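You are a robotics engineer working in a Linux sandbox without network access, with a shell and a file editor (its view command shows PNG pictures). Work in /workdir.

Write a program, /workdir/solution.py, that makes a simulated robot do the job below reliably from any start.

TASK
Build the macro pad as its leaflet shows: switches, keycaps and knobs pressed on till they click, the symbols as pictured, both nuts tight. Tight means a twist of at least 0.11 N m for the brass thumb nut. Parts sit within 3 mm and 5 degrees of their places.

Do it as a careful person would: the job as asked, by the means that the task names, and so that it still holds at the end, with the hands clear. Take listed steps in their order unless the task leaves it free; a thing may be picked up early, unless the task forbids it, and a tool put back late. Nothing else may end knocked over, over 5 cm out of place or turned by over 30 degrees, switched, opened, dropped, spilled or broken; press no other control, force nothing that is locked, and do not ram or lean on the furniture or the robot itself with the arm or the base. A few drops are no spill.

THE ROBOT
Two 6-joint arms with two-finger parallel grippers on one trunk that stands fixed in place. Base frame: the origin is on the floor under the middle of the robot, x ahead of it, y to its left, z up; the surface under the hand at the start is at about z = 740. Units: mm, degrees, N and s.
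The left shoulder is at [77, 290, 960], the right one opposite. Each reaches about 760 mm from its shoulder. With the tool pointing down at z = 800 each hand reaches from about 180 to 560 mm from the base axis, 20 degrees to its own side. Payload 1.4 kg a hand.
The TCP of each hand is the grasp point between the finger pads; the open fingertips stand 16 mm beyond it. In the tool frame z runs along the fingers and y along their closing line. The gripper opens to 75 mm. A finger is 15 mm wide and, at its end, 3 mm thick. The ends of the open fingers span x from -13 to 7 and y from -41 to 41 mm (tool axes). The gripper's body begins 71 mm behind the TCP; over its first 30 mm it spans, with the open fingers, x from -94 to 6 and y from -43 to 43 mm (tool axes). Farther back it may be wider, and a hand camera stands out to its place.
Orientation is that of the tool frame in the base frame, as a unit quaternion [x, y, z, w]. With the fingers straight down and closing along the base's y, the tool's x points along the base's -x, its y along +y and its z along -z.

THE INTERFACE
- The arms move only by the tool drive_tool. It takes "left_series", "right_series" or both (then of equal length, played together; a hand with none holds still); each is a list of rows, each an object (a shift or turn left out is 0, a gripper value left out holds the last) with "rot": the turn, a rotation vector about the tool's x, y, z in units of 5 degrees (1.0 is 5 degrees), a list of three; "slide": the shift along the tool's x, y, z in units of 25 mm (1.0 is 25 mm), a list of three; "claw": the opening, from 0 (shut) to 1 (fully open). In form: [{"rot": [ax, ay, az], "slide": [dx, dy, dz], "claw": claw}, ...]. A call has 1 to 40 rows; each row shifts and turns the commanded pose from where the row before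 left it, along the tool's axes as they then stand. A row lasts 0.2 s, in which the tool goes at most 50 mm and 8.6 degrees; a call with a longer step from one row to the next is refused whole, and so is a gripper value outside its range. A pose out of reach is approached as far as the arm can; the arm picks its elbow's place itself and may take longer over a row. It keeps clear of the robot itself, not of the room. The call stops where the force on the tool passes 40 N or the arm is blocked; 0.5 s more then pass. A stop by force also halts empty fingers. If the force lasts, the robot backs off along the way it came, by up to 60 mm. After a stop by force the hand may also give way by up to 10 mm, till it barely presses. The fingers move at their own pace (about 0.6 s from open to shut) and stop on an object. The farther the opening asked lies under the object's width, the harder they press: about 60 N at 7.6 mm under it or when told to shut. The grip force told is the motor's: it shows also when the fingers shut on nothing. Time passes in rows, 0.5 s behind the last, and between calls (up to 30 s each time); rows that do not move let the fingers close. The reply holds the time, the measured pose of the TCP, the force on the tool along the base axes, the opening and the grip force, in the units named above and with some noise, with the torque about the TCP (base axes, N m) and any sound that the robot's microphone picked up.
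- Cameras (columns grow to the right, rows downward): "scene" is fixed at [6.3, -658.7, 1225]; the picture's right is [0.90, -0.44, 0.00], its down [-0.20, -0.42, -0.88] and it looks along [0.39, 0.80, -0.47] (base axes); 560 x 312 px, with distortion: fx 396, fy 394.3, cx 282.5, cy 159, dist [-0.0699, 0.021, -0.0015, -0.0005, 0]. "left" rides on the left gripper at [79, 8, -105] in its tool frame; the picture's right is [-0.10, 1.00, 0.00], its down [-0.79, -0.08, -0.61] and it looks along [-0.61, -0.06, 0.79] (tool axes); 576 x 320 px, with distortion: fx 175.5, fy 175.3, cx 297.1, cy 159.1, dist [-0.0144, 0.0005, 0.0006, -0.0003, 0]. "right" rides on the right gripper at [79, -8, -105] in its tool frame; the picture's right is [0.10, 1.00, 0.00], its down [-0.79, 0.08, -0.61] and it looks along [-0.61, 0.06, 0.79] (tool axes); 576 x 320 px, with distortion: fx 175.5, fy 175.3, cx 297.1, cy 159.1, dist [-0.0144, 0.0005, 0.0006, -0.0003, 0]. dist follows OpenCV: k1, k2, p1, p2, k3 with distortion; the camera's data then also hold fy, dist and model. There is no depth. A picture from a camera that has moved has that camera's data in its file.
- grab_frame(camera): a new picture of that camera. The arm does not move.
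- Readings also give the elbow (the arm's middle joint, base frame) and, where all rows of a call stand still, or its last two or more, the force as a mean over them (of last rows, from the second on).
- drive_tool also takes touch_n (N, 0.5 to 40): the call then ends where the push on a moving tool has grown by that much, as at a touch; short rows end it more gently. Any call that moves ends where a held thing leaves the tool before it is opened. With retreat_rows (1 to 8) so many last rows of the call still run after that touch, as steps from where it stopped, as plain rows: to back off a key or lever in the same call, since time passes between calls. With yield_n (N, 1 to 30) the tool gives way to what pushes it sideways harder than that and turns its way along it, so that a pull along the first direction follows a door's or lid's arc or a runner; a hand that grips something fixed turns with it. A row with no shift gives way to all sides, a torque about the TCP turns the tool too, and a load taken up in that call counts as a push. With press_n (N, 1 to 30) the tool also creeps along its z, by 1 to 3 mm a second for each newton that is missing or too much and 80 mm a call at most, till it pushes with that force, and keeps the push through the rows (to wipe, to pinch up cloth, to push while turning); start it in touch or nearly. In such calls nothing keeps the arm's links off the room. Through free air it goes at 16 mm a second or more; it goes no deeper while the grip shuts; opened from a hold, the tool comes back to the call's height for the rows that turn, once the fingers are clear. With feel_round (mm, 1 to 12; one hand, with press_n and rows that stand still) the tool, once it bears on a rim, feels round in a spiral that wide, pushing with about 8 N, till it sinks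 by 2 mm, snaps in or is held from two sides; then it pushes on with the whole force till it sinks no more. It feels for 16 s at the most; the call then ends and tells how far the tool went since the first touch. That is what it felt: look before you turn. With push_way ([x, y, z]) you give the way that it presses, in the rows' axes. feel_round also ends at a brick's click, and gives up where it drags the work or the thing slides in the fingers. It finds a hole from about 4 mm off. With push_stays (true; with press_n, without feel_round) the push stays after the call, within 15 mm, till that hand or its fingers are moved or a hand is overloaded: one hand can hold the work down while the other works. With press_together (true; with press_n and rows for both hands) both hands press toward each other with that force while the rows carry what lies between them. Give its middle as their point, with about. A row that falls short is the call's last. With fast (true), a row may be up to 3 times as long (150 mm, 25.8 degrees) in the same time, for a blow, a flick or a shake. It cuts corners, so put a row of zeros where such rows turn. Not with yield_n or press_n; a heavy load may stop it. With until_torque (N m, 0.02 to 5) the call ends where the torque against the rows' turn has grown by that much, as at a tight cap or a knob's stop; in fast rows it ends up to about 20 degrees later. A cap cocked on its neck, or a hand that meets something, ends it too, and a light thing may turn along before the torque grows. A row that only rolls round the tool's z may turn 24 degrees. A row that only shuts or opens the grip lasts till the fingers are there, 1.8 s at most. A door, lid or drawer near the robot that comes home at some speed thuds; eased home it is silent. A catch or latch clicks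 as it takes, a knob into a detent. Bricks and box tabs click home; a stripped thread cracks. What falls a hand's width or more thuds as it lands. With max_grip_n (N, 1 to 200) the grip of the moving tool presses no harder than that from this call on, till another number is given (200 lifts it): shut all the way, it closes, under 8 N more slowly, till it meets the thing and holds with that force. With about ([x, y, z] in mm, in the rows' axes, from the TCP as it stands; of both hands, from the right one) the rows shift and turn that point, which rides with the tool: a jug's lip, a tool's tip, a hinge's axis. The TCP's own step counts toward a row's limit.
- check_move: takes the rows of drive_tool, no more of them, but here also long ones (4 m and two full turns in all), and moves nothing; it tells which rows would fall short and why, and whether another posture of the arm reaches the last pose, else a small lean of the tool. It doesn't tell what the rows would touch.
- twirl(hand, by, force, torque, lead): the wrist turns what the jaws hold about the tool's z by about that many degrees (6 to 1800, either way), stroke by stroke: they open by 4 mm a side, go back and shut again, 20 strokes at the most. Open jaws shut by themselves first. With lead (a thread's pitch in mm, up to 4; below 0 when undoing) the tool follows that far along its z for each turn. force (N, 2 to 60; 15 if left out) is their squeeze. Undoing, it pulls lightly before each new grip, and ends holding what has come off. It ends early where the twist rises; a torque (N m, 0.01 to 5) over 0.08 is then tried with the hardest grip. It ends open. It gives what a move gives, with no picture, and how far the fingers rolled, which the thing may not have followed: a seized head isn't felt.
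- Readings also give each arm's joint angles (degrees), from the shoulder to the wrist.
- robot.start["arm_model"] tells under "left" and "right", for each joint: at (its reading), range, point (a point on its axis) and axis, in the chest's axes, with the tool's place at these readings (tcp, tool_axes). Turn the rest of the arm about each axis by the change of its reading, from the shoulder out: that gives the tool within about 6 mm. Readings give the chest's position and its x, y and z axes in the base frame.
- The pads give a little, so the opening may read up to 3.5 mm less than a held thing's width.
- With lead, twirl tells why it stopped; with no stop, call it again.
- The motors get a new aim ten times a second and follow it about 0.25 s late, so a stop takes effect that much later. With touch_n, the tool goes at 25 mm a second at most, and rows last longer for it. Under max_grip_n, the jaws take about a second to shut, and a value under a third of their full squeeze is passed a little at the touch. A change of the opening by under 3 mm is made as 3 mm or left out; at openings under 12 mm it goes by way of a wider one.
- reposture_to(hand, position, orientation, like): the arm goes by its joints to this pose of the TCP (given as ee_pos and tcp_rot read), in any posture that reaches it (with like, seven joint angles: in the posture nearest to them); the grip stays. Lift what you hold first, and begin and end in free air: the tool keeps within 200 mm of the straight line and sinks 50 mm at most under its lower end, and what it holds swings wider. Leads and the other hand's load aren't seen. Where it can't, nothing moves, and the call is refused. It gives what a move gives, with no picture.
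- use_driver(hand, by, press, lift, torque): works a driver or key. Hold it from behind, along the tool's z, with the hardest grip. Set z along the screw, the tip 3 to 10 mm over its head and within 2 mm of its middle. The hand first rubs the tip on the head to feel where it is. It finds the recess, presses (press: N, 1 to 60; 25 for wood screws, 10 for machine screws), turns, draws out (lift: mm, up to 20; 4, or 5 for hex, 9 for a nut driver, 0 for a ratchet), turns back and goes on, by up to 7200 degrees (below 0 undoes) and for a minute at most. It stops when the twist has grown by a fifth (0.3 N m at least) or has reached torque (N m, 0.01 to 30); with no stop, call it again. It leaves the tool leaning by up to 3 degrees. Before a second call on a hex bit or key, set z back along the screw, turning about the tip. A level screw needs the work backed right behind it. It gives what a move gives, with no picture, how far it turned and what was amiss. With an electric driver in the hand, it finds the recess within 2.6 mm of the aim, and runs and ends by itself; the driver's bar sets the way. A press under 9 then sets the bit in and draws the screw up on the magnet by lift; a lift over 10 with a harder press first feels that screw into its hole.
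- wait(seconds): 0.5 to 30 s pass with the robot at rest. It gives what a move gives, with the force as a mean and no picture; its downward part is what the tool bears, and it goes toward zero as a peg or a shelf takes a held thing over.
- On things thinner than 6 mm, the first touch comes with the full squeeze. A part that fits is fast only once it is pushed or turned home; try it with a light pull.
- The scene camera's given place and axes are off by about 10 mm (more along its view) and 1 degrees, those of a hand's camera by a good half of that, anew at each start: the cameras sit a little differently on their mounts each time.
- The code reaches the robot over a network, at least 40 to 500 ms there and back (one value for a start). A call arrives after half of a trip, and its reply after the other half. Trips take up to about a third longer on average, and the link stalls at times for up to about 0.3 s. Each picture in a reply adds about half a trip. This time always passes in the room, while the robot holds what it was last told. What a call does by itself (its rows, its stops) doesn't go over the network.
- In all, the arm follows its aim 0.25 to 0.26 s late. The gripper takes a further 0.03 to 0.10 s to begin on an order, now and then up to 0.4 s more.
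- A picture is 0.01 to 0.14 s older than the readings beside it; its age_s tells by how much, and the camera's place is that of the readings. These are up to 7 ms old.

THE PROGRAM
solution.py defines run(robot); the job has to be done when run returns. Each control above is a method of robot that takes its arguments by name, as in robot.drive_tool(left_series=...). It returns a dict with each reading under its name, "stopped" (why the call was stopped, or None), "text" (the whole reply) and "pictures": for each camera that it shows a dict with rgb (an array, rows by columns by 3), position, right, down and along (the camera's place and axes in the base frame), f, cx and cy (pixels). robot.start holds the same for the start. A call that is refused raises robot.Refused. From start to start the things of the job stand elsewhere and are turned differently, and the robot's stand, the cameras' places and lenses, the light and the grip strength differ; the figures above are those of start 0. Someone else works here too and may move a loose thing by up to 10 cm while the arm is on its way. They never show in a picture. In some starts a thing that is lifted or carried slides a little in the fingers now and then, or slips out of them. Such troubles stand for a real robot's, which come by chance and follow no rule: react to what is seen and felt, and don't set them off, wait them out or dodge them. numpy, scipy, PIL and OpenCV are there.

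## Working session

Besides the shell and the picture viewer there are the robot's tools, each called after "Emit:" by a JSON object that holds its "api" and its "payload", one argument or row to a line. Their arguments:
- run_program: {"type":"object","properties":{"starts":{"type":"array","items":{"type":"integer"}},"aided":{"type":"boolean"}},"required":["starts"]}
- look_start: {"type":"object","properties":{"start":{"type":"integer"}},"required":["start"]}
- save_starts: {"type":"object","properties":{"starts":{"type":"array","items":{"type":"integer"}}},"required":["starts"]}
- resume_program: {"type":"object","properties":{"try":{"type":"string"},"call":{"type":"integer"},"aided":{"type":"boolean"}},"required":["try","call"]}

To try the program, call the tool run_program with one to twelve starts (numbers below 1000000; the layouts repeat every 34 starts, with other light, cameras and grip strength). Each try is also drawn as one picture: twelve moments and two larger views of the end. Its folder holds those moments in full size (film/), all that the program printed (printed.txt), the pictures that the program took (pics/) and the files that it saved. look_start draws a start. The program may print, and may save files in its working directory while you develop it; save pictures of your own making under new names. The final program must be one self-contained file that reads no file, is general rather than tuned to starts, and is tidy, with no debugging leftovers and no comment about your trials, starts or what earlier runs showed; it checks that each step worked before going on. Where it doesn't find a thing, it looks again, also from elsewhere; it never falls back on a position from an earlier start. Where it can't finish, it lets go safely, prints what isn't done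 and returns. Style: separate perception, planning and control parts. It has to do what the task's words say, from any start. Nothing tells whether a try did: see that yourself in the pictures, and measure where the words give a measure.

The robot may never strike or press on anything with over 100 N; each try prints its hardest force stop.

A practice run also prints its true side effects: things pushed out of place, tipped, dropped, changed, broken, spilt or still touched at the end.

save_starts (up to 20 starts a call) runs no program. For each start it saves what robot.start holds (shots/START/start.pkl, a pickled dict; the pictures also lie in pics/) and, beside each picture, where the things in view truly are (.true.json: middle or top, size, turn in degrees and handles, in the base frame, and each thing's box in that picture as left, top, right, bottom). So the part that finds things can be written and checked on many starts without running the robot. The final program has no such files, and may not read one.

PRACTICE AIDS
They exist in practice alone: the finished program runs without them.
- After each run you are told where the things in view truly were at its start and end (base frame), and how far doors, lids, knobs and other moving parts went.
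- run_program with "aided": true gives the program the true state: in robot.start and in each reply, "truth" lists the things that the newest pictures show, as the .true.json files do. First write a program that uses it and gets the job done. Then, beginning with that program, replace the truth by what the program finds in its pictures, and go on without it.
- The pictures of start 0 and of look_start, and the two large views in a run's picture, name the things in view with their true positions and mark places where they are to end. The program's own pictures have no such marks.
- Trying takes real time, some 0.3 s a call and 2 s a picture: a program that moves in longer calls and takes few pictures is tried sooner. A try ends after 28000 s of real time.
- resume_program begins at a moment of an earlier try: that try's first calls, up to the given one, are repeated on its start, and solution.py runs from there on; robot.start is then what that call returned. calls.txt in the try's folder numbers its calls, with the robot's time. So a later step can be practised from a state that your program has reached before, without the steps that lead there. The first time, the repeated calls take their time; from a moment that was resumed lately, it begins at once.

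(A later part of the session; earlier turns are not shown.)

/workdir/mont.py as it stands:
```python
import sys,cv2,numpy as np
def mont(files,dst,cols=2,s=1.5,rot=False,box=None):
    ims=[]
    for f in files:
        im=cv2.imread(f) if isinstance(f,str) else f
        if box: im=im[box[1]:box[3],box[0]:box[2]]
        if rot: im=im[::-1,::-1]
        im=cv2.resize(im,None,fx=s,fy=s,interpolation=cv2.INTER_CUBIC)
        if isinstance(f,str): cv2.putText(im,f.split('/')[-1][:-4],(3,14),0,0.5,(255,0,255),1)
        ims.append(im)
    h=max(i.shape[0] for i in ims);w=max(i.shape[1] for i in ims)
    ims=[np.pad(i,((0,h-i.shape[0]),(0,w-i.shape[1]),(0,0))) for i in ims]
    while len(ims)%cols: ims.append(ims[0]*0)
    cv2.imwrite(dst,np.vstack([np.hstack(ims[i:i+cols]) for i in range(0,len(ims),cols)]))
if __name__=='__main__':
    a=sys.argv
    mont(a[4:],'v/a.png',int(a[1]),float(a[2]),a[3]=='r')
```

```bash
cd /workdir; cat src/j_scout.py src/k_skills.py
```

```text
# =============================================================================
# Control: looking for things
# =============================================================================
class Scout:
    """Moves the cameras about to find the board, the leaflet and the parts."""
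    TABLE_HEIGHT = 740.0
    SURVEY = [np.array([x, side * y, 0.0]) for side in (1, -1)
              for x, row in ((0, (70, 200, 330)), (-150, (330, 200, 70)), (140, (70, 200, 330))) for y in row]
    FAR, CLOSE = (250, 280, 220), (145, 160, 185)

    def __init__(self, cell, whim):
        self.cell, self.whim = cell, whim
        self.pictures, self.visited = [], []

    def get_bearings(self, data):
        """Finds the board in pictures from all cameras, then lets each hand learn where it truly is."""
        cell, pictures = self.cell, {name: Picture(entry) for name, entry in data.items()}
        for arm in cell.arms:
            picture = pictures[arm.hand]
            arm.model.fit_mount(picture, arm.opening)
            cell.mask(arm, picture)
            picture.pose = picture.reported
        board = find_board(pictures.values(), self.TABLE_HEIGHT)
        for arm in cell.arms:
            arm.model.begin(board)
            cell.locate(arm, pictures[arm.hand], least=0.75)
        for arm in cell.arms:
            cell.use(arm)
            located = []
            for i in range(7):
                place = (FRAME_X, arm.side * (70 + 40 * (i % 3)), 160 - 60 * min(sum(located), 1) + 5 * i)
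                arm.travel(arm.within_reach(pose(tool_down(-30 * arm.side * (i % 3), 20), place)), WIDEST)
                picture = cell.snap(arm)
                arm.model.fit_mount(picture, arm.opening)
                cell.mask(arm, picture)
                located.append(any(cell.locate(arm, picture, widen, 0.7) for widen in (0, 4, 9)))
                if sum(located) == 3:
                    break
            else:
                raise Trouble(f"the {arm.hand} camera does not find the board")
        cell.leaflet.stand(*find_leaflet(self.views([(BOARD[0] + 40, y, 0) for y in (-150, -20, 150)], (300, 330))))

    def view(self, point, distances, others=()):
        """A new picture of the point, or None where no camera gets there."""
        cell = self.cell
        arm, tool = best_view(cell.arms, cell.solids(), np.array(point, float), distances, others, self.whim)
        if arm is None:
            return None
        cell.use(arm)
        arm.travel(tool, LOOK_OPENING)
        self.pictures.append(cell.look(arm))
        return self.pictures[-1]

    def views(self, points, distances):
        return [picture for picture in (self.view(point, distances) for point in points) if picture]

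    def close_views(self, point):
        """Those of the pictures at hand that show the point well, each from another side."""
        views, screens = [], self.cell.fixtures()
        for picture in sorted(self.pictures, key=lambda picture: np.linalg.norm(picture.eye - point)):
            ray = picture.eye - point
            good = np.linalg.norm(ray) < 180 and unit(ray)[2] > 0.55 and picture.local(point)[2] > 80
            if (good and picture.shows(picture.project(point + corners([-12] * 3, [12] * 3))[None]).all()
                    and not behind(picture.eye, point[None] - 3 * UP, screens)[0]
                    and all(unit(ray) @ unit(view.eye - point) < 0.93 for view in views)):
                views.append(picture)
        return views[:3]

    def inspect(self, xy, kinds=KINDS, reach=9.0):
        """Looks closely at a spot. Returns the part that lies there, if it is a new one."""
        cell = self.cell
        point = np.r_[xy[:2], cell.floor(xy) + 8]
        views = self.close_views(point)
        while len(views) < 3:
            picture = self.view(point, self.CLOSE, views)
            if picture is None:
                break
            views.append(picture)
        if not views:
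            return None
        merit, kind, T = recognise(views, kinds, xy, reach, cell.floor)[0]
        log("inspect", xy, len(views), merit, kind.name, T, views)
        if merit < 70 or any(np.linalg.norm(T[:3, 3] - part.pose[:3, 3]) < 11 for part in cell.parts):
            return None
        part = Part(kind, raised(T, max(0, resting(kind, T[:3, :3], T[:3, 3], cell.floor)[2, 3] - T[2, 3])))
        cell.parts.append(part)
        for picture in views:
            part.vote(picture)
        while not part.legible and len(views) < 7 and (picture := self.view(T[:3, 3], self.CLOSE, views)):
            views.append(picture)
            part.vote(picture)
        return part

    def lacking(self):
        """The kinds of which fewer parts are known than the kit has."""
        return [kind for kind in KINDS if sum(part.kind is kind for part in self.cell.parts) < kind.count]

    def spots(self, least):
        """The places that stand out in the pictures at hand and are neither explained nor inspected."""
        cell, view = self.cell, TopView(ground)
        known = [(T, half + 1.5) for T, half in cell.fixtures()[1:] + [part.solid()[:2] for part in cell.parts]]
        for picture in self.pictures:
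            view.add(picture, known + [cell.leaflet.sheet])
        return [(score, point) for score, point in view.spots(least) if distance(point, cell.leaflet.solid) > 0]

    def inspect_spots(self, least):
        """Inspects the spots one after the other, the clear ones first, till no part is lacking."""
        for _ in range(3):
            spots, count = self.spots(least) if self.lacking() else [], len(self.cell.parts)
            log("spots", spots)
            while spots and self.lacking():
                last = self.visited[-1] if self.visited else np.zeros(3)
                _, point = spots.pop(np.argmin([np.linalg.norm(point - last) + 4000 * max(0.9 - score, 0)
                                                for score, point in spots]))
                taken = self.visited + [part.pose[:3, 3] for part in self.cell.parts]
                if all(np.linalg.norm((point - other)[:2]) > 8 for other in taken):
                    self.visited.append(point)
                    self.inspect(point)
            if len(self.cell.parts) == count:
                break

    def search_slabs(self):
        """Looks for lacking parts on top of the case and the frame."""
        cell = self.cell
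        for body in [cell.case] + [cell.frame] * (not cell.framed):
            for y in np.linspace(-120, 120, 9):
                points = apply(body.pose, [(x, y + along, 0) for x in (-16, 0, 16) for along in (-8, 8)])
                picture = self.lacking() and self.view(points.mean(0) + 14 * UP, self.CLOSE)
                for point in points if picture else []:
                    merit, _, T = recognise([picture], self.lacking() or KINDS, point, 10, cell.floor)[0]
                    if merit > 100 and all(np.linalg.norm(T[:3, 3] - part.pose[:3, 3]) > 11 for part in cell.parts):
                        self.inspect(T[:3, 3])

    def search(self, near=None):
        """Looks for the parts that are lacking: first round a point, then everywhere."""
        self.pictures, self.visited = [], []
        points = self.SURVEY
        if near is not None:
            self.inspect(near, self.lacking() or KINDS, 14.0)
            points = sorted(points, key=lambda point: np.linalg.norm(point - near))
        for batch in (points,) if near is None else (points[:4], points[4:]):
            if self.lacking():
                self.views(sorted(batch, key=lambda point: point[1] < 0), self.FAR)
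                self.inspect_spots(0.6)
        self.search_slabs()
        self.inspect_spots(0.4)

    def find_again(self, body):
        """Finds the case or the frame after it has been moved."""
        cell, last = self.cell, body.pose
        pictures = self.views([last[:3, 3] * (1, 1, 0) + (0, y, 0) for y in (-90, 0, 90)], (300, 330))
        wooden = body is cell.frame or cell.framed
        rough = (find_frame if wooden else find_case)(pictures, last)
        tries = [(0, last)]
        for picture in pictures:
            for level in {last[2, 3], 0.0, RAIL_HEIGHT} if body is cell.frame else {last[2, 3]}:
                body.pose = raised(rough, level - rough[2, 3])
                body.covariance = spread((9, 9, 0.01), (0.002, 0.002, 5))
                tries.append((EdgeFit(picture, spread(0.3, 0.1), [body]).run(20).share_found(), body.pose))
        share, body.pose = max(tries, key=lambda entry: entry[0])
        body.covariance, body.lost = planar(2, 1), share < 0.4
        cell.follow_case()
        if body.lost:
            raise Trouble("the case or the frame is not to be found")


# =============================================================================
# Control: taking, putting down and fitting
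# =============================================================================
class Handling:
    """The moves of one hand with one thing."""
    GRIP_N = 35.0

    def __init__(self, cell, arm):
        self.cell, self.arm = cell, arm
        cell.use(arm)

    def look(self):
        arm = self.arm
        if arm.held and arm.opening < 9:
            lost, arm.held = arm.held, None
            lost.pose = shifted(lost.pose, ((arm.tool @ arm.hold)[:3, 3] - lost.pose[:3, 3]) * (1, 1, 0))
            lost.sure, lost.lost = False, True
            raise Missing("something has slipped out of the fingers")
        picture = self.cell.look(arm)
        if self.cell.case.lost:
            raise Missing("the case is not where it was")
        return picture

    def align(self, goal, across, along, point=(0, 0, 10), rounds=3, see=None):
        """Corrects and looks in turn, till the hand is seen at the pose that `goal()` gives."""
        for _ in range(rounds):
            self.arm.settle(goal(), across, along, point, 8)
            picture = self.look()
            if see:
                see(picture)
            if self.arm.settle(goal(), 1.25 * across, 1.25 * along, point, 0):
                break
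        return picture

    def follow_part(self, picture, part, slack):
        """Refines the pose of a part that lies about. Returns what it explains of the picture."""
        moves, limits = freedoms(part.kind, part.pose, False, (slack, slack, 0.02), 3.0)
        if tilt_of(part.pose) % 180 > 10:
            moves, limits = np.vstack([moves[:3], np.r_[0, 0, 0, np.radians(2.5) * UP]]), np.r_[limits[:3], 1.0]
        gain, part.pose = fit_part([Patch(picture, part.pose[:3, 3])], part.kind, part.pose, moves, limits)
        return gain

    def confirm(self, picture, part):
        """Makes sure that the part still lies as it did."""
        gain = self.follow_part(picture, part, 3.0)
        _, _, rival = recognise([picture], [part.kind], part.pose[:3, 3], 7.5, self.cell.floor)[0]
        patch = Patch(picture, part.pose[:3, 3], 22)
        own, other = (patch.explain(part.kind, T)[0] for T in (part.pose, rival))
        odd = oddness([picture], part.kind, part.pose[:3, 3])
        log("hover", gain, own, other, odd, part.pose, rival, picture)
        if gain < 40 or other > 1.25 * own + 30 or odd > 45:
            raise Missing(f"the {part.kind.name} is not where it was")
        if part.vote(picture):
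            raise Trouble(f"the {part.kind.name} faces another way than it seemed to")

    def take(self, part, grip):
        arm, kind = self.arm, part.kind
        level = inverse(part.pose) @ grip.tool
        arm.travel(raised(grip.tool, HOVER), grip.opening)
        part.sure = False
        self.confirm(self.look(), part)
        arm.settle(raised(part.pose @ level, HOVER), 2.0, 4.0, tries=4)
        for height, across, along in ((10, 0.9, 2.0), (0, 0.8, 0.6)):
            arm.slide(raised(part.pose @ level, height + 1), 4)
            picture = self.align(lambda: raised(part.pose @ level, height), across, along, rounds=2,
                                 see=lambda picture: self.follow_part(picture, part, 1.5))
            if part.vote(picture):
                raise Trouble(f"the {kind.name} faces another way than it seemed to")
        miss = arm.error(part.pose @ level)
        if np.abs(miss[:3]).max() > 3.5:
            raise Trouble(f"the fingers do not get round the {kind.name}")
        arm.fingers(0, 2, max_grip_n=self.GRIP_N)
        hold = inverse(arm.tool) @ part.pose
        hold[1, 3] = 0
        if grip.square:
            hold[:3, :3] = squared(kind, hold[:3, :3])
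        width = np.ptp(apply(hold, kind.points)[:, 1])
        log("closed", arm.opening, width, miss, hold[:3, 3], "wanted", grip.hold[:3, 3])
        if not width - 6 < arm.opening < width + 1.5:
            arm.fingers(grip.opening, 2)
            raise Trouble(f"the {kind.name} does not lie well in the fingers")
        arm.held, arm.hold = part, hold
        arm.rise(HOVER)
        arm.hold = shifted(arm.hold, self.see_held(self.look()))

    def see_held(self, picture, reach=4.0, level=False):
        """How the picture shifts the held part in the hand: across the line of sight, or on the level."""
        arm, kind = self.arm, self.arm.held.kind
        tool = picture.pose @ inverse(arm.model.mount)
        T, across = tool @ arm.hold, tool[:3, 1]
        way = unit(np.cross(across, UP if level else T[:3, 3] - picture.eye))
        patch = Patch(picture, T[:3, 3], 19)
        steps = np.linspace(-reach, reach, 2 * int(reach / 0.8) + 1)
        best = max(steps, key=lambda step: patch.explain(kind, shifted(T, step * way))[0] - step ** 2)
        moves = np.c_[0.4 * np.array([way, across]), np.zeros((2, 3))]
        gain, seen = fit_part([patch], kind, shifted(T, best * way), moves, np.array([4.0, 1.2]))
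        shift = (seen[:3, 3] - T[:3, 3]) @ way
        log("   held", gain, shift)
        return shift * way @ tool[:3, :3] * (gain > 60)

    def let_go(self, opening, lift=HOVER):
        self.arm.fingers(opening, 3)
        self.arm.held = None
        self.arm.rise(lift)

    def put_down(self, part, tool, opening):
        """Sets the held part down where it is with the tool in this pose."""
        arm, kind = self.arm, part.kind
        spot = (tool @ arm.hold)[:3, 3]

        def goal(height):
            T = resting(kind, tool[:3, :3] @ arm.hold[:3, :3], spot, self.cell.floor) @ inverse(arm.hold)
            return raised(T, height + max(0, self.cell.floor(spot) + 0.7 - apply(T, hand_points(0)[0])[:, 2].min()))

        arm.travel(goal(HOVER))
        arm.hold = shifted(arm.hold, self.see_held(self.look()))
        arm.slide(goal(5), 5)
        self.align(lambda: goal(4), 2.5, 1.5, rounds=1)
        arm.slide(goal(0.5), 1.5)
        arm.settle(goal(0), 4.0, 0.6, tries=5)
        T = arm.tool @ arm.hold
        log("put", T, arm.error(goal(0)))
        part.sure = part.upright and tilt_of(T) < 10
        part.pose = resting(kind, exp_rot(np.cross(T[:3, 2], UP)) @ T[:3, :3], T[:3, 3], self.cell.floor) if part.sure else T
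        self.let_go(opening + 4)

    def push(self, force, point):
        """Leans on a point of the hand from above with this force, and eases off."""
        arm = self.arm
        rest, load = arm.q + arm.band.mean(0), arm.load(-force * UP, apply(arm.tool, point))
        arm.play([rest + share * load for share in (0.25, 0.5, 0.75, 1, 1, 1, 1, 0.6, 0.2)])


class Pecking(Handling):
    """Finds a narrow opening by touching down again and again, each time a little elsewhere."""
    SEARCH = [(0, 0)] * 4 + [0.42 * np.sqrt(i) * np.array([np.cos(2.4 * i), np.sin(2.4 * i)]) for i in range(2, 26)]

    def __init__(self, cell, arm):
        super().__init__(cell, arm)
        self.trim, self.pecks = np.zeros(6), 0

    def peck(self, goal, point, depth=5.0):
        """One touch at the pose that `goal()` gives. Returns the picture after it and the miss of the point."""
        arm = self.arm
        arm.peck(goal(), self.trim, max(5.0, 3 - arm.error(goal(), point)[2]), depth)
        self.cell.doubt_case(0.3)
        picture = self.look()
        miss = arm.error(goal())
        miss[:3] = (arm.error(goal(), point)[:3] - np.cross(miss[3:], arm.tool[:3, :3] @ point)) * (1, 1, 0)
        self.trim += np.clip(miss, -4, 4) * max(0.35, 1 / (1 + 0.7 * self.pecks))
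        self.pecks += 1
        return picture, -arm.error(goal(), point)[:3]


class Fitting(Pecking):
    """Brings a held part into its seat."""

    def __init__(self, cell, arm, seat, yaw, lean):
        super().__init__(cell, arm)
        self.part, self.seat, self.kind, self.yaw, self.lean = arm.held, seat, seat.kind, yaw, lean
        self.clicks = arm.clicks

    @property
    def clicked(self):
        return self.arm.clicks > self.clicks

    @property
    def foot(self):
        return apply(self.arm.hold, (0, 0, -self.kind.height / 2))

    def goal(self, height, aside=(0, 0)):
        """The tool's pose with the part upright, this far from the seat's mouth."""
        R = self.cell.case.pose[:3, :3] @ tool_down(self.yaw, self.lean)
        R = exp_rot(np.cross(R @ self.arm.hold[:3, 2], UP)) @ R
        middle = self.seat.at(self.seat.mouth + height)[:3, 3] + self.cell.case.pose[:3, :2] @ aside
        return pose(R, middle - R @ self.arm.hold[:3, 3])

    def flat_spot(self):
        """The nearest free place on the top round the seat: its height and its offset from the seat's mouth."""
        cell, seat = self.cell, self.seat
        height = FRAME_HEIGHT * cell.framed - seat.mouth
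        asides = np.array([(x, y) for x in (-24, -21, -18, -15, 0, 15, 18, 21, 24) for y in range(-24, 25, 6)], float)
        asides = asides[np.abs(asides[:, 1] + seat.y) < PLATE[1] - 4]
        places = asides + (0, seat.y)
        rise = [part.solid() for part in cell.parts if part.seat]
        rise += [(*box(cell.case.pose, (-3.5, y - 3.5, 0), (3.5, y + 3.5, SHAFT_HEIGHT)), 3.5) for y in STUDS_Y + SHAFTS_Y]
        points = apply(cell.case.pose, np.c_[places, np.full(len(places), 8.0)])
        room = np.min([distance(points, solid) for solid in rise], axis=0) - self.kind.width / 2
        room[inside(places, WINDOW + (4, 8), (0, WINDOW_Y))] = -9
        tools = np.array([self.goal(height, aside) for aside in asides])
        room = np.minimum(room, clearance(tools, self.arm.opening + 1, rise) + 1)
        cost = 3 * np.maximum(3 - room, 0) + np.linalg.norm(asides, axis=1) / 10 + np.maximum(np.abs(asides[:, 0]) - 20, 0) / 2
        return height, asides[(cost + reach_cost(self.arm, tools, 12, 20)).argmin()]

    def gauge(self):
        """Sets the part down on a flat spot. That tells how far it stands out of the fingers, and the picture
        then tells where it lies between them."""
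        arm, (height, aside) = self.arm, self.flat_spot()
        arm.slide(self.goal(10, aside), 4)
        self.align(lambda: self.goal(9, aside), 1.5, 2.5, self.foot, 1)
        arm.slide(self.goal(height + 6, aside), 4)
        for touch in range(5):
            picture, miss = self.peck(lambda: self.goal(height, aside), self.foot, 7.0 if touch % 2 else 5.5)
            arm.hold = shifted(arm.hold, -np.clip(miss[2], -4, 3) * arm.tool[2, :3])
            arm.hold = shifted(arm.hold, self.see_held(picture, 3.2, True))
            log("gauge", aside, miss, arm.force[2], arm.hold[:3, 3], picture)
            if touch and abs(miss[2]) < 0.45:
                break
        arm.slide(self.goal(6, aside), 4)
        arm.slide(self.goal(6), 4)

    def press_in(self):
        """Presses the part down with the fingers that hold it. Tells whether it has gone in for good."""
        for force in self.seat.forces:
            if not self.clicked:
                self.push(force, self.foot)
        picture = self.look()
        depth = self.arm.error(self.goal(0), self.foot)[2]
        slip = np.linalg.norm(self.see_held(picture, 3.2, True))
        enough = {"switch": 2.8, "nut": 2.2}.get(self.kind.family, self.seat.mouth - self.seat.home - 0.7)
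        log("pressed", self.clicked, depth, slip, picture)
        return self.clicked or depth - slip > enough

    def enter(self):
        arm = self.arm
        arm.travel(arm.within_reach(self.goal(16)))
        arm.hold = shifted(arm.hold, self.see_held(self.look()))
        self.gauge()
        for count, aside in enumerate(self.SEARCH, 1):
            picture, miss = self.peck(lambda: self.goal(0, aside), self.foot)
            log("peck", np.array(aside), miss, arm.force[2], self.clicked, picture)
            sunk = miss[2] < -self.seat.sunk
            if self.clicked or sunk and self.press_in():
                return
            if sunk or count % 10 == 0:
                arm.slide(self.goal(8), 4)
                self.gauge()
        raise Trouble(f"the {self.kind.name} does not go in")

    def press_from_above(self, height, force):
        """Presses on the top of the part with the shut fingers; its underside is at this height."""
        arm = self.arm
        tip = np.array([1.5 + 5.5 * np.sign(self.lean), 0, FINGER_TIP])

        def goal():
            R = self.cell.case.pose[:3, :3] @ tool_down(self.yaw, self.lean)
            return pose(R, apply(self.cell.case.pose, (0, self.seat.y, height + self.kind.height)) - R @ tip)

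        arm.fingers(0, 1, max_grip_n=15)
        for _ in range(6):
            _, miss = self.peck(goal, tip, 3.0)
            log("top", miss)
            if np.linalg.norm(miss[:2]) < 1.6:
                self.push(force, tip)
                break
        arm.rise(HOVER)

    def fit(self):
        """Takes the part into its seat, lets go and sees that it is home. A nut is left standing on its thread."""
        arm, seat, part = self.arm, self.seat, self.part
        self.enter()
        part.pose, part.sure = arm.tool @ arm.hold, False
        self.let_go(self.kind.width + (8 if abs(wrap(self.yaw, 180)) > 45 else 3.5))
        for force in (16, 24, 32, None):
            height = seen_height(self.look(), seat, seat.mouth - 3 if self.kind is NUT else seat.home)
            log("seen", height, self.clicked)
            if self.clicked or height is not None and (self.kind is NUT or force is None and height < seat.home + 0.6):
                part.seat = seat
                return self.cell.update_case()
            if force is None or height is None:
                raise Missing(f"the {self.kind.name} is not in its seat")
            self.press_from_above(max(height, seat.home + 0.8), force)


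def seen_height(picture, seat, guess):
    """The height of the part's underside as the picture shows it, or None if it is not upright in its seat."""
    patch = Patch(picture, seat.at(guess)[:3, 3], 19)
    guess = max(guess + np.arange(-2, 4.1), key=lambda height: patch.explain(seat.kind, seat.at(height))[0])
    moves = np.c_[0.4 * np.eye(3), np.zeros((3, 3))]
    gain, T = fit_part([patch], seat.kind, seat.at(guess), moves, np.array([0.4, 0.4, 5.0]))
    _, _, rival = recognise([picture], [seat.kind], T[:3, 3], 4.5, lambda xy: T[2, 3] - seat.kind.height / 2 + 0 * xy[..., 0])[0]
    other = patch.explain(seat.kind, rival)[0]
    log("   height", gain, other, T[:3, 3] - seat.at(0)[:3, 3], rival, picture)
    return T[2, 3] - seat.at(0)[2, 3] if gain > 50 and other < 1.3 * gain + 30 else None
```

```bash
cd /workdir; cat src/l_large.py src/m_job.py; cat dev/dbg.py dev/lib.py dev/pr.sh
```

```text
# =============================================================================
# Control: the case, the frame and the nuts
# =============================================================================
class Dragging(Handling):
    """Draws one end of the case over the mat by its stud."""
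    GRIP_N, OPENING, PAD = 15.0, 24.0, (1.5, 0.0, 11.0)

    def drag(self, y, target, yaw, lean):
        arm, case = self.arm, self.cell.case

        def goal(height):
            return tool_poses(tool_down(yaw, lean), apply(case.pose, (0, y, STUD_HEIGHT - 4 + height)), self.PAD)

        arm.travel(arm.within_reach(goal(HOVER)), self.OPENING)
        self.align(lambda: goal(15), 2.0, 3.0, rounds=1)
        arm.slide(goal(1), 4)
        self.align(lambda: goal(0), 1.5, 1.2, rounds=2)
        arm.fingers(0, 2, max_grip_n=self.GRIP_N)
        stud, pivot = apply(case.pose, [(0, y, 0), (0, -y, 0)])
        before = arm.tool
        arm.slide(shifted(before, (target - stud) * (1, 1, 0)), 2.5)
        stud += (arm.tool[:3, 3] - before[:3, 3]) * (1, 1, 0)
        along = unit(stud - pivot) * np.sign(y)
        case.pose = pose(np.c_[np.cross(along, UP), along, UP], stud - y * along)
        self.cell.doubt_case(5)
        self.let_go(self.OPENING, 2 * HOVER)
        self.look()


class Framing(Pecking):
    """Takes the wooden frame by its long sides and lowers it over the studs."""
    GRIP_N, OPENING, PAD = 30.0, 66.0, np.array([1.5, 0.0, 9.0])

    def __init__(self, cell, arm, yaw, lean, along):
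        super().__init__(cell, arm)
        self.level = tool_poses(tool_down(yaw, lean), np.array([0, along, FRAME_HEIGHT / 2]), self.PAD)
        self.grasp = np.array([0, along, 0])

    def see(self, picture, doubt=1.0):
        """Refines the held frame's pose in the hand."""
        arm, in_world = self.arm, picture.pose
        H = carry(arm.hold[:3, 3] - self.PAD) @ np.kron(np.eye(2), arm.hold[:3, :3])
        covariance = H @ spread((0.5, doubt, doubt), (2 * doubt, 0.7, 0.5)) @ H.T
        frame = Body(frame_edges(), arm.hold, covariance, frame_boxes())
        picture.pose = arm.model.mount
        share = EdgeFit(picture, spread(0.01, 0.001), [frame]).run(8 * doubt).share_found()
        picture.pose = in_world
        log("   frame", share, frame.seen, difference(np.eye(4), self.level @ frame.pose))
        if share > 0.45:
            arm.hold = frame.pose
        elif doubt < 4:
            self.see(picture, 2 * doubt)
        else:
            raise Trouble("the frame is not to be seen in the fingers")

    def take(self):
        arm, frame = self.arm, self.cell.frame

        def goal(height):
            return raised(frame.pose @ self.level, height)

        def check(_):
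            if frame.lost:
                raise Missing("the frame is not where it was")

        arm.travel(arm.within_reach(goal(30)), self.OPENING)
        self.align(lambda: goal(25), 2.0, 4.0, rounds=1, see=check)
        arm.slide(goal(1), 5)
        self.align(lambda: goal(0), 1.2, 1.0, rounds=2, see=check)
        arm.fingers(0, 2, max_grip_n=self.GRIP_N)
        if abs(arm.opening - 2 * PLATE[0] + 1) > 3:
            arm.fingers(self.OPENING, 2)
            raise Trouble("the frame does not lie well in the fingers")
        arm.held, arm.hold = frame, inverse(self.level)
        arm.rise(30)
        self.see(self.look(), 2.0)

    def goal(self, height, aside=(0, 0)):
        """The tool's pose with the frame level and this high over the studs' tops."""
        case, hold = self.cell.case.pose, self.arm.hold
        R = case[:3, :3] @ hold[:3, :3].T
        return pose(R, apply(case, self.grasp + (*aside, STUD_HEIGHT + height)) - R @ apply(hold, self.grasp))

    def ends(self):
        """Where the two holes are from the studs' tops."""
        studs = np.array([(0, y, 0) for y in STUDS_Y])
        return apply(inverse(self.cell.case.pose) @ self.arm.tool @ self.arm.hold, studs) - studs - STUD_HEIGHT * UP

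    def lower(self):
        arm = self.arm
        arm.travel(arm.within_reach(self.goal(14)))
        self.see(self.look())
        self.align(lambda: self.goal(8), 1.2, 2.0, self.PAD, 2, self.see)
        for aside in self.SEARCH:
            picture, _ = self.peck(lambda: self.goal(0, aside), self.PAD, 5.5)
            self.see(picture)
            log("peck", np.array(aside), self.ends().ravel(), arm.force[2], picture)
            if self.ends()[:, 2].max() < -2:
                arm.play([arm.aim + arm.load(-share * UP, arm.tool[:3, 3]) for share in (1, 2, 3, 3)])
                self.see(self.look())
                log("deeper", self.ends().ravel(), arm.force[2])
                if self.ends()[:, 2].max() < -3.5:
                    return
        raise Trouble("the frame does not go over the studs")

    def put_on(self):
        """Puts the frame on the case and sees that it lies flat on it."""
        cell, frame = self.cell, self.cell.frame
        self.take()
        self.lower()
        self.let_go(WIDEST, 35)
        cell.framed = True
        cell.doubt_case(1)
        cell.update_case()
        picture = self.look()
        seen = Body(frame_edges(False), cell.case.pose, spread((1.5, 1.5, 4), (2, 2, 0.5)), frame_boxes())
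        share = EdgeFit(picture, spread(0.1, 0.03), [cell.board, seen]).run(8).share_found()
        gaps = apply(seen.pose, [(0, y, 0) for y in STUDS_Y])[:, 2] - CASE_HEIGHT
        log("framed", share, gaps, seen.pose, picture)
        if gaps.max() > 2.5:
            cell.framed, frame.pose = False, seen.pose
            cell.update_case()
            raise Trouble("the frame does not lie flat on the case")


class Tightening(Handling):
    """Screws a nut down stroke by stroke, and tightens it."""
    PITCH, OPENING = 0.7, 26.0
    LIGHT_N, HARD_N, TWIST = 15.0, 60.0, 0.2

    def __init__(self, cell, arm, seat, lean, yaws):
        super().__init__(cell, arm)
        self.seat, self.lean, self.yaws = seat, lean, yaws
        self.height = seat.mouth - 3

    def tool(self, yaw):
        return nut_tool(self.seat.at(self.height)[:3, 3], yaw, self.lean)

    def swing(self, yaws, opening=None, **options):
        return self.arm.follow(self.arm.model.joints(np.array([self.tool(yaw) for yaw in yaws])), opening, **options)

    def see(self, picture):
        T = self.seat.at(self.height)
        gain, T = fit_part([Patch(picture, T[:3, 3])], NUT, T, np.c_[0.4 * np.eye(3), np.zeros((3, 3))],
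                           np.array([0.5, 0.5, 4.0]))
        log("   nut", gain, T[:3, 3] - self.seat.at(0)[:3, 3], self.height)
        if gain < 60:
            raise Missing("the nut is not on its stud")
        self.height = np.clip(T[2, 3] - self.seat.at(0)[2, 3], self.seat.home, self.seat.mouth)

    def stroke(self, grip):
        """Turns the nut once and goes back. Returns whether the twist stopped the stroke."""
        arm = self.arm
        self.cell.doubt_case(1.5)
        self.align(lambda: self.tool(self.yaws[0]), 1.5, 1.2, rounds=1, see=self.see)
        arm.fingers(0, 1, max_grip_n=grip)
        if abs(arm.opening - NUT.width) > 3:
            raise Trouble("the nut does not lie well in the fingers")
        stopped = self.swing(self.yaws[1:], until_torque=self.TWIST)
        log("stroke", grip, stopped, arm.torque, arm.force, np.degrees(arm.lead), yaw_of(self.cell.case.pose))
        yaw = self.yaws[np.argmin([np.linalg.norm(arm.error(self.tool(yaw))[3:]) for yaw in self.yaws])]
        arm.fingers(self.OPENING, 2)
        self.swing(self.yaws[self.yaws >= yaw][::-1])
        return bool(stopped)

    def tighten(self):
        arm, seat = self.arm, self.seat
        arm.travel(arm.within_reach(raised(self.tool(self.yaws[0]), HOVER)), self.OPENING)
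        self.height = seen_height(self.look(), seat, self.height - 2)
        if self.height is None:
            raise Missing("the nut is not on its stud")
        arm.slide(self.tool(self.yaws[0]), 4)
        advance = self.PITCH * np.ptp(self.yaws) / 360
        for _ in range(int(1.5 * (self.height - seat.home) / advance) + 1):
            self.stroke(self.LIGHT_N)
            if self.height < seat.home + 0.5:
                break
        for grip in (15, 15, 15, 25, 25, 40, 40, 60, 60, 60):
            self.stroke(grip)
        arm.rise(2 * HOVER)


# =============================================================================
# The job
# =============================================================================
class Job:
    """Goes through the leaflet's steps. A step is a method that tells whether it is done or has only come nearer."""
    EASY_X, MOST_DRAG = 445.0, 38.0

    def __init__(self, robot):
        self.robot, self.cell = robot, Cell(robot)
        self.random, self.failures = np.random.default_rng(0), 0
        self.scout = Scout(self.cell, self.whim)
        self.regrasps = 0

    def whim(self, shape=None):
        return self.random.uniform(0, min(2.0 * self.failures, 6), shape)

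    def steps(self):
        case = self.cell.case
        steps = [("finding the board", self.get_bearings), ("finding the parts", self.take_stock),
                 ("drawing the case nearer", self.draw_case_nearer)]
        steps += [(f"switch {i + 1}", partial(self.fill, Seat(case, SWITCH, y))) for i, y in enumerate(SOCKETS_Y)]
        steps += [("the frame", self.put_frame_on)]
        steps += [(f"nut {i + 1}", partial(self.screw_on, Seat(case, NUT, y))) for i, y in enumerate(STUDS_Y)]
        steps += [(f"the {KEYCAPS[i].name}", partial(self.fill, Seat(case, KEYCAPS[i], SOCKETS_Y[i])))
                  for i in (2, 1, 0, 4, 3)]
        return steps + [(f"knob {i + 1}", partial(self.fill, Seat(case, KNOB, y))) for i, y in enumerate(SHAFTS_Y)]

    def get_bearings(self):
        pictures = self.robot.start["pictures"]
        if self.failures:
            pictures = {name: self.robot.grab_frame(camera=name)["pictures"][name] for name in pictures}
        self.scout.get_bearings(pictures)
        return True

    def take_stock(self):
        self.scout.search()
        log("stock", self.cell.parts)
        return True

    def refresh(self, kind=None):
        """Looks again at whatever is in doubt, and for a loose part of this kind if none is known."""
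        cell, scout = self.cell, self.scout
        for body in [cell.case] + [cell.frame] * (not cell.framed):
            if body.lost:
                scout.find_again(body)
        for part in cell.loose():
            if not part.sure:
                cell.forget(part)
                scout.search(part.pose[:3, 3])
        if kind and not cell.loose(kind):
            cell.parts = [part for part in cell.parts if part.seat]
            scout.search()
            if not cell.loose(kind):
                raise Trouble(f"no {kind.name} is to be found")

    def planner(self, part, seat=None):
        middles = {"nut": STUDS_Y[int(part.pose[1, 3] < 0)], "knob": SHAFTS_Y[0]}
        seat = seat or Seat(self.cell.case, part.kind, middles.get(part.kind.family, WINDOW_Y))
        return Planner(self.cell.arms, self.cell.solids(part), part, seat, self.whim)

    def move(self, part, grip, tool):
        log("plan move", part, grip, tool)
        handling = Handling(self.cell, grip.arm)
        handling.take(part, grip)
        handling.put_down(part, tool, grip.opening)

    def move_one_of(self, parts):
        """Takes the handiest of these parts to a free spot."""
        ways = [(*self.planner(part).staged(), part) for part in parts]
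        cost, grip, tool, part = min(ways, key=lambda way: way[0], default=(np.inf, None, None, None))
        if not np.isfinite(cost):
            raise Trouble("a part cannot be gripped where it lies")
        self.move(part, grip, tool)

    def draw_case_nearer(self):
        """A case at the limit of the arms' reach is drawn toward them, by its studs in turn."""
        cell = self.cell
        far = apply(inverse(cell.arms[0].model.base), (CASE_X, 0, 0))[0] - self.EASY_X
        if far < 12:
            return True
        self.refresh()
        x = CASE_X - min(far, self.MOST_DRAG)
        studs = apply(cell.case.pose, [(0, y, 0) for y in STUDS_Y])
        i = studs[:, 0].argmax()
        if studs[i, 0] < x + 6:
            return True
        in_the_way = [part for part in cell.loose() if inside(part.pose[:3, 3], PLATE + (0, 16), (x - 16, 0))]
        if in_the_way:
            self.move_one_of(in_the_way)
            return False
        target = np.r_[x, studs[i, 1:]]
        places = [pose(p=place + (STUD_HEIGHT - 4) * UP) for place in (studs[i], target)]
        solids = [part.solid() for part in cell.parts] + [cell.leaflet.solid]
        cost, arm, yaw, lean = best_grasp(cell.arms, solids, places, YAWS, Dragging.OPENING, Dragging.PAD, self.whim)
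        log("plan drag", i, target, cost, arm.hand, yaw, lean)
        if np.isfinite(cost):
            Dragging(cell, arm).drag(STUDS_Y[i], target, yaw, lean)
        return not np.isfinite(cost)

    def fill(self, seat):
        """Fits a part into the seat, or moves one to where it is easier to take."""
        cell = self.cell
        self.refresh(seat.kind)
        planners = [self.planner(part, seat) for part in cell.loose(seat.kind)]
        (cost, grip, yaw), part = min(((plan.direct(), plan.part) for plan in planners), key=lambda way: way[0][0])
        if cost > REGRASP_COST:
            staged, other = min(((plan.staged(), plan.part) for plan in planners), key=lambda way: way[0][0])
            if staged[0] + 4 * self.regrasps < cost:
                self.regrasps += other.upright
                self.move(other, *staged[1:])
                return False
        if not np.isfinite(cost):
            self.move_one_of([part for part in cell.loose() if any(
                0 < np.linalg.norm(part.pose[:3, 3] - plan.part.pose[:3, 3]) < 45 for plan in planners)])
            return False
        log("plan fit", part, grip, cost, yaw)
        Handling(cell, grip.arm).take(part, grip)
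        Fitting(cell, grip.arm, seat, yaw, grip.lean).fit()
        return True

    def put_frame_on(self):
        cell, ways = self.cell, []
        self.refresh()
        solids = [part.solid() for part in cell.parts] + [cell.leaflet.solid]
        for along in (0, -15, 15, -30, 30):
            places = [T @ pose(p=(0, along, FRAME_HEIGHT / 2)) for T in (cell.frame.pose, raised(cell.case.pose, 8))]
            cost, *way = best_grasp(cell.arms, solids, places, (-90, 90), Framing.OPENING, Framing.PAD, self.whim)
            ways.append((cost + (along / 14) ** 2, *way, along))
        cost, *way = min(ways, key=lambda way: way[0])
        log("plan frame", cost, way[0].hand, way[1:])
        if not np.isfinite(cost):
            self.move_one_of([part for part in cell.loose()
                              if inside(apply(inverse(cell.frame.pose), part.pose[:3, 3]), (PLATE[0] + 25, 70))])
            return False
        Framing(cell, *way).put_on()
        return True

    def screw_on(self, seat):
        cell = self.cell
        nut = next((part for part in cell.parts if part.seat is seat), None)
        if nut is None:
            self.fill(seat)
            return False
        self.refresh()
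        arm, lean, yaws = best_stroke(cell.arms, [cell.leaflet.solid], seat.at(seat.home)[:3, 3])
        if arm is None:
            raise Trouble("no hand can turn the nut")
        log("plan stroke", arm.hand, lean, yaws[0], yaws[-1])
        try:
            Tightening(cell, arm, seat, lean, yaws).tighten()
        except Missing:
            if not cell.case.lost:
                nut.seat, nut.sure = None, False
            raise
        return True

    def free_hands(self):
        """After a mishap: sets down what a hand holds, and lifts the hands off the work."""
        cell = self.cell
        for arm in cell.arms:
            if arm.parked:
                continue
            if arm.held is None and arm.grip > 5:
                arm.fingers(arm.opening + 6, 2)
            arm.rise(HOVER)
            if arm.held is cell.frame:
                arm.travel(raised(cell.frame.pose, HOVER) @ inverse(arm.hold))
                arm.slide(raised(cell.frame.pose, 1) @ inverse(arm.hold), 3)
                cell.frame.covariance = planar(3, 1.5)
                Handling(cell, arm).let_go(WIDEST)
            elif arm.held:
                tool = free_spot(arm, cell.solids(arm.held))
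                arm.held.pose = tool @ arm.hold
                Handling(cell, arm).put_down(arm.held, tool, arm.opening + 4)

    def persist(self, step):
        """Repeats a step till it is done, with a limit on the failures. Tells whether it was done."""
        self.failures = self.regrasps = 0
        mishap = False
        for _ in range(24):
            try:
                if mishap:
                    self.free_hands()
                    mishap = False
                if step():
                    return True
            except (Trouble, self.robot.Refused) as trouble:
                print(f"trying again: {trouble}")
                log("TROUBLE", trouble)
                self.failures, mishap = self.failures + 1, True
                if self.failures > 7:
                    break
        return False

    def run(self):
        steps = self.steps()
        while steps and self.persist(steps[0][1]):
            log("DONE", steps[0][0])
            steps.pop(0)
        self.persist(self.withdraw)
        print("not done: " + ", ".join(name for name, _ in steps) if steps else "the macro pad is built")

    def withdraw(self):
        self.free_hands()
        for arm in self.cell.arms:
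            arm.park()
        return True


def run(robot):
    Job(robot).run()
import lib,traceback
from lib import *
class Counter:
    def __init__(s,robot,n=0): s.r=robot;s.n=n;s.start=robot.start;s.Refused=robot.Refused
    def __getattr__(s,k):
        if k.startswith('__'): raise AttributeError(k)
        def f(**a): s.n+=1;return getattr(s.r,k)(**a)
        return f
def notes(r): return [l for l in r['text'].split('\n') if l and not l.startswith(('left_','right_','chest','truth','clock')) and 'joints allow' not in l]
def a2(x,d=1): return '['+' '.join(f'{v:.{d}f}' for v in np.ravel(x))+']'
class Log:
    def __init__(s,robot,job,origin):
        s.robot,s.job,s.origin=robot,job,origin;s.F=open('log.txt','a');s.truth=[];s.P=open('pics.pk','ab');s.t0=time.time();s.last=None;s.clock=0
        snap=Cell.snap
        def snap2(c,arm):
            p=snap(c,arm);p.n=robot.n;p.truth=s.truth;p.meta=dict(n=robot.n,hand=arm.hand,opening=arm.opening,hold=arm.hold if arm.held else None,mount=arm.model.mount,K=p.K,dist=p.dist);s.flush();s.last=p;return p
        Cell.snap=snap2
    def flush(s):
        p=s.last
        if p is not None: pickle.dump(dict(p.meta,pose=p.pose,truth=p.truth,case=s.job.cell.case.pose,located=getattr(p,'located',None)),s.P);s.P.flush();s.last=None
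    def near(s,xyz,names=('switch','nut','keycap','knob','frame')):
        L=[t for t in s.truth if any(k in t['name'] for k in names)]
        if not L: return ''
        t=min(L,key=lambda t:np.linalg.norm(t['p']-xyz))
        return f"<{t['name'].replace('key switch','sw').replace('brass thumb ','').replace('encoder ','').replace(' keycap','')} {a2(t['p'],0)} y{t['yaw']:.0f} t{t['tilt']}>" if np.linalg.norm(t['p']-xyz)<30 else '<->'
    def fmt(s,x):
        if isinstance(x,(bool,np.bool_)): return str(int(x))
        if isinstance(x,(float,np.floating)): return f'{x:.2f}' if abs(x)<10 else f'{x:.1f}' if abs(x)<100 else f'{x:.0f}'
        if isinstance(x,np.ndarray):
            if x.shape==(4,4): return f'{a2(x[:3,3])}y{yaw_of(x):.0f}t{tilt_of(x):.0f}'
            if x.shape==(6,): return a2(x[:3])+a2(np.degrees(x[3:]) if np.abs(x[3:]).max()<.3 else x[3:])
            return a2(x,2 if np.abs(x).max(initial=0)<.5 else 1)
        if isinstance(x,Picture): return f'#{x.n}'+('' if getattr(x,'located',1) else '!')
        if isinstance(x,Part): return f'{x.kind.name} {s.fmt(x.pose)}'
        if isinstance(x,Grip): return f'({x.arm.hand} y{x.yaw:.0f} l{x.lean:.0f} o{x.opening:.0f} sq{int(x.square)} c{x.cost:.1f})'
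        if isinstance(x,(list,tuple)): return '('+' '.join(s.fmt(v) for v in x)+')'
        return str(x)
    def __call__(s,tag,*w):
        more=''
        if tag=='reply':
            s.clock=w[1]['clock'];w=notes(w[1])
            if not w: return
        elif tag=='frame':
            s.truth=[dict(t,p=np.array(t['centre'])-s.origin) for t in w[1].get('truth',[])] if s.origin is not None else [];return
        elif tag=='locate':
            if w[0] and all(f>=.45*n or n<40 for f,n in w[1]) and np.abs(w[2][:3]).max()<2.5: return
        elif tag=='spots': w=[(round(a,1),b[:2].astype(int).tolist()) for a,b in w[0]][:24]
        elif tag in('inspect','hover'): more=s.near(w[4][:3,3])
        elif tag in('peck','pressed','gauge','top','seen','stroke','closed','put','framed','deeper'):
            a=[a for a in s.job.cell.arms if not a.parked][0];more=s.near(apply(a.tool,(1.5,0,13 if tag!='seen' else 30)))+' case'+a2(s.job.cell.case.pose[:2,3])+f'{yaw_of(s.job.cell.case.pose):.1f}'
        elif tag=='DONE': more=f'clock {s.clock:.0f} real {time.time()-s.t0:.0f} cpu {time.process_time():.0f}'
        print(s.robot.n,tag,*[s.fmt(x) for x in w],more,flush=True,file=s.F)
def attach(job,robot):
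    for o in [job,job.cell]+job.cell.arms: o.robot=robot
def play(robot,select=None,prepare=None,resume=None,go_on=True,limit=2600):
    S=int(os.getcwd().split('start')[-1].split('_')[0]) if 'start' in os.getcwd() else -1
    if resume:
        n,job,steps,origin=pickle.load(open(resume,'rb'));robot=Counter(robot,n);attach(job,robot)
    else:
        robot=Counter(robot);job=Job(robot);steps=job.steps();fr=[t for t in robot.start.get('truth',[]) if 'frame' in t['name']]
        origin=np.array(fr[0]['centre'])+[60,0,-13] if fr else None
    L=lib.log=Log(robot,job,origin);L('origin',origin);failed=[]
    if select: steps=select(S,steps,job)
    if prepare: prepare(S,job,L)
    while steps and robot.n<limit:
        attach(job,None);P,job.scout.pictures=job.scout.pictures,[]
        pickle.dump((robot.n,job,steps,origin),open(f'{robot.n:04d}.ck','wb'));attach(job,robot);job.scout.pictures=P
        name,step=steps.pop(0)
        try: ok=job.persist(step)
        except Exception as e:
            print(repr(e));L('CRASH',''.join(traceback.format_exc().splitlines(True)[-12:]));failed.append(name);break
        L('DONE' if ok else 'FAILED',name)
        if not ok:
            failed.append(name)
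            if not go_on or len(failed)>1: break
    job.persist(job.withdraw);L.flush();print('failed',failed,'left',len(steps),'calls',robot.n)
import os;os.environ["OPENBLAS_NUM_THREADS"]="1"
import glob,pickle,sys,time,json,os
sys.path.insert(0,'/workdir')
from mont import mont
for _f in sorted(glob.glob('/workdir/src/[a-z]_*.py')): exec(compile(open(_f).read(),_f,'exec'))
cv2.setNumThreads(1)
np.set_printoptions(suppress=True,precision=2,linewidth=170)
def draw_edges(pic,bodies,s=2):
    im=cv2.resize(pic.rgb[...,::-1].astype(np.uint8),None,fx=s,fy=s,interpolation=cv2.INTER_CUBIC)
    for b in bodies:
        e=b.edges;X=apply(b.pose,e[:,:3]);v=(pic.eye-X)@b.pose[:3,:3]
        k=np.where(e[:,15]==0,(v*e[:,6:9]).sum(1)*(v*e[:,9:12]).sum(1)<0,True)&(pic.local(X)[:,2]>10)
        for (u,v),kind in zip((pic.project(X[k])+.5)*s-.5,e[k,15]):
            if 0<=u<im.shape[1]-1 and 0<=v<im.shape[0]-1: im[int(round(v)),int(round(u))]=(255,0,255) if kind<2 else (0,255,0)
    return im
def log(*w): pass
#!/bin/bash
cd /workdir; n=$(ls runs | tail -1 | cut -c1-3); for d in runs/${n}_*$4; do echo "== $d"; grep -E "${3:-.}" $d/log.txt | cut -c1-${1:-200} | tail -${2:-60}; done
```

```bash
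cd /workdir; head -70 runs/033_start15/log.txt | cut -c1-260
```

```text
0 origin [375.0 80.0 752.0] 
0 locate 1 ((357 368) (192 224) (241 265)) [0.4 -4.4 -5.7][0.4 -5.3 0.6] 
0 locate 1 ((204 220) (210 234) (182 195)) [-1.5 2.5 -0.7][0.1 3.1 -1.8] 
3 locate 1 ((319 333) (185 237) (230 266)) [-7.7 -1.2 1.5][-1.0 0.2 -0.2] 
10 locate 1 ((237 243) (216 245) (216 256)) [13.0 -4.7 -1.1][-2.0 -1.3 -0.4] 
12 locate 1 ((226 238) (158 180) (235 263)) [1.3 5.3 0.1][-0.7 0.0 0.1] 
20 DONE finding the board clock 37 real 22 cpu 3
27 locate 1 ((133 138) (14 24) (0 0)) [3.3 -1.8 -0.3][-0.0 -0.2 -0.2] 
29 locate 1 ((220 247) (81 90) (183 265)) [3.3 2.2 0.2][-0.1 -0.3 -0.1] 
30 reply left hand out of reach, approached as far as the arm can: row 9 (row 9: the arm would meet the robot's body; short by 6.0 mm and 1.0 degrees) 
30 TROUBLE the left arm was stopped: out of reach 
40 reply left hand out of reach, approached as far as the arm can: row 8 (row 8: the arm would meet the robot's body; short by 10.0 mm and 2.0 degrees) 
40 TROUBLE the left arm was stopped: out of reach 
50 reply left hand out of reach, approached as far as the arm can: row 7 (row 7: the arm would meet the robot's body; short by 4.0 mm and 1.0 degrees) 
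50 TROUBLE the left arm was stopped: out of reach 
60 reply left hand out of reach, approached as far as the arm can: row 6 (row 6: the arm would meet the robot's body; short by 3.0 mm and 1.0 degrees) 
60 TROUBLE the left arm was stopped: out of reach 
70 reply left hand out of reach, approached as far as the arm can: row 4 (row 4: the arm would meet the robot's body; short by 8.0 mm and 2.0 degrees) 
70 TROUBLE the left arm was stopped: out of reach 
80 reply left hand out of reach, approached as far as the arm can: row 8 (row 8: the arm would meet the robot's body; short by 9.0 mm and 2.0 degrees) 
80 TROUBLE the left arm was stopped: out of reach 
90 reply left hand out of reach, approached as far as the arm can: row 12 (row 12: the arm would meet the robot's body; short by 7.0 mm and 4.0 degrees) 
90 TROUBLE the left arm was stopped: out of reach 
100 reply left hand out of reach, approached as far as the arm can: row 8 (row 8: the arm would meet the robot's body; short by 6.0 mm and 3.0 degrees) 
100 TROUBLE the left arm was stopped: out of reach 
100 FAILED finding the parts 
100 plan frame 0.00 left (-90 0.00 0) 
113    frame 0.78 131 [-0.0 1.8 -1.1][-0.3 -0.0 -0.1] 
115    frame 0.81 129 [-0.0 1.3 -1.1][-0.3 -0.2 -0.1] 
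123    frame 0.80 129 [-0.0 1.2 -1.1][-0.2 -0.2 -0.1] 
125    frame 0.81 131 [-0.0 1.5 -1.0][0.1 -0.4 -0.2] 
125 peck [0.00 0.00] [-1.3 3.6 0.2][4.2 3.7 -0.7] 6.20 #125 <wooden top frame [56 3 37] y-89 t0> case[55.0 0.2]0.0
127    frame 0.77 131 [-0.0 1.5 -0.9][-0.1 -0.5 -0.2] 
127 peck [0.00 0.00] [1.6 3.7 0.0][3.1 3.7 -0.5] 7.50 #127 <wooden top frame [57 3 37] y-90 t0> case[55.0 0.2]0.0
129    frame 0.82 120 [-0.0 1.2 -1.2][-2.4 -0.6 -0.0] 
129 peck [0.00 0.00] [0.1 -0.4 -11.6][2.3 -0.1 -0.9] 2.30 #129 <wooden top frame [56 0 32] y-89 t3> case[55.0 0.2]0.0
131    frame 0.78 122 [-0.0 1.4 -0.9][-2.1 -0.7 -0.0] 
131 peck [0.00 0.00] [1.8 -1.3 0.1][1.8 -1.3 -0.3] 7.10 #131 <wooden top frame [56 -2 37] y-90 t1> case[55.0 0.2]0.0
133    frame 0.80 122 [-0.0 1.4 -1.0][-2.1 -0.6 -0.0] 
133 peck [0.1 -0.6] [1.9 -1.3 0.1][1.2 -1.3 -0.5] 6.80 #133 <wooden top frame [56 -2 37] y-90 t0> case[55.0 0.2]0.0
135    frame 0.78 122 [-0.0 1.6 -1.0][-2.1 -0.6 -0.0] 
135 peck [0.4 0.6] [-0.3 -0.0 -8.5][-0.5 0.0 -7.9] 4.30 #135 <wooden top frame [54 -1 30] y-90 t1> case[55.0 0.2]0.0
137    frame 0.77 124 [0.0 1.6 -1.1][-2.1 -0.5 0.0] 
137 deeper [-0.3 0.0 -8.5][-0.4 0.0 -8.1] 6.90 <wooden top frame [54 -1 30] y-90 t1> case[55.0 0.2]0.0
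140 framed 0.93 [0.2 8.4] [54.7 0.3 24.3]y0t2 #140 <-> case[55.0 0.3]0.3
140 TROUBLE the frame does not lie flat on the case 
141 plan frame 1.38 left (-90 0.00 -15) 
163    frame 0.80 127 [0.2 0.8 0.8][-0.0 -0.2 -0.2] 
165    frame 0.82 126 [0.2 0.7 0.9][-0.2 -0.3 -0.2] 
172    frame 0.82 127 [0.2 0.7 0.9][-0.1 -0.4 -0.2] 
174    frame 0.83 126 [0.1 0.8 0.7][-0.5 -0.6 -0.2] 
174 peck [0.00 0.00] [-0.6 3.8 -0.2][5.8 3.9 2.0] 6.40 #174 <wooden top frame [57 4 39] y-88 t2> case[55.2 0.6]0.3
176    frame 0.78 124 [0.1 0.9 -0.0][-2.4 -0.7 -0.2] 
176 peck [0.00 0.00] [0.2 -0.7 -11.5][1.5 -0.5 -1.0] 4.10 #176 <wooden top frame [56 0 32] y-89 t3> case[55.2 0.6]0.3
178    frame 0.85 124 [0.1 0.9 0.1][-2.4 -0.7 -0.1] 
178 peck [0.00 0.00] [-0.9 2.1 -0.0][-0.5 2.1 -1.0] 4.30 #178 <wooden top frame [54 2 37] y-90 t1> case[55.2 0.6]0.3
180    frame 0.77 126 [0.1 1.1 0.1][-2.2 -0.7 -0.1] 
180 peck [0.00 0.00] [0.1 0.0 -7.5][-0.5 0.0 -9.7] 2.70 #180 <wooden top frame [55 0 29] y-90 t2> case[55.2 0.6]0.3
182    frame 0.76 126 [0.1 1.1 0.2][-2.2 -0.7 -0.1] 
182 deeper [0.1 0.0 -7.1][-0.6 0.0 -9.9] 7.00 <wooden top frame [55 0 29] y-90 t2> case[55.2 0.6]0.3
185 framed 0.88 [-0.7 -0.8] [55.2 0.5 19.2]y-0t2 #185 <-> case[55.3 0.5]-0.1
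185 DONE the frame clock 304 real 216 cpu 10
194 reply left hand out of reach, approached as far as the arm can: row 9 (row 9: the arm would meet the robot's body; short by 7.0 mm and 1.0 degrees) 
194 TROUBLE the left arm was stopped: out of reach 
196 reply left hand out of reach, approached as far as the arm can: row 1 (row 1: the arm would meet the robot's body; short by 3.0 mm and 2.0 degrees) 
196 TROUBLE the left arm was stopped: out of reach 
206 reply left hand out of reach, approached as far as the arm can: row 12 (row 12: the arm would meet the robot's body; short by 10.0 mm and 4.0 degrees) 
206 TROUBLE the left arm was stopped: out of reach 
208 reply left hand out of reach, approached as far as the arm can: row 2 (row 2: the arm would meet the robot's body; short by 4.0 mm and 2.0 degrees) 
208 TROUBLE the left arm was stopped: out of reach 
```

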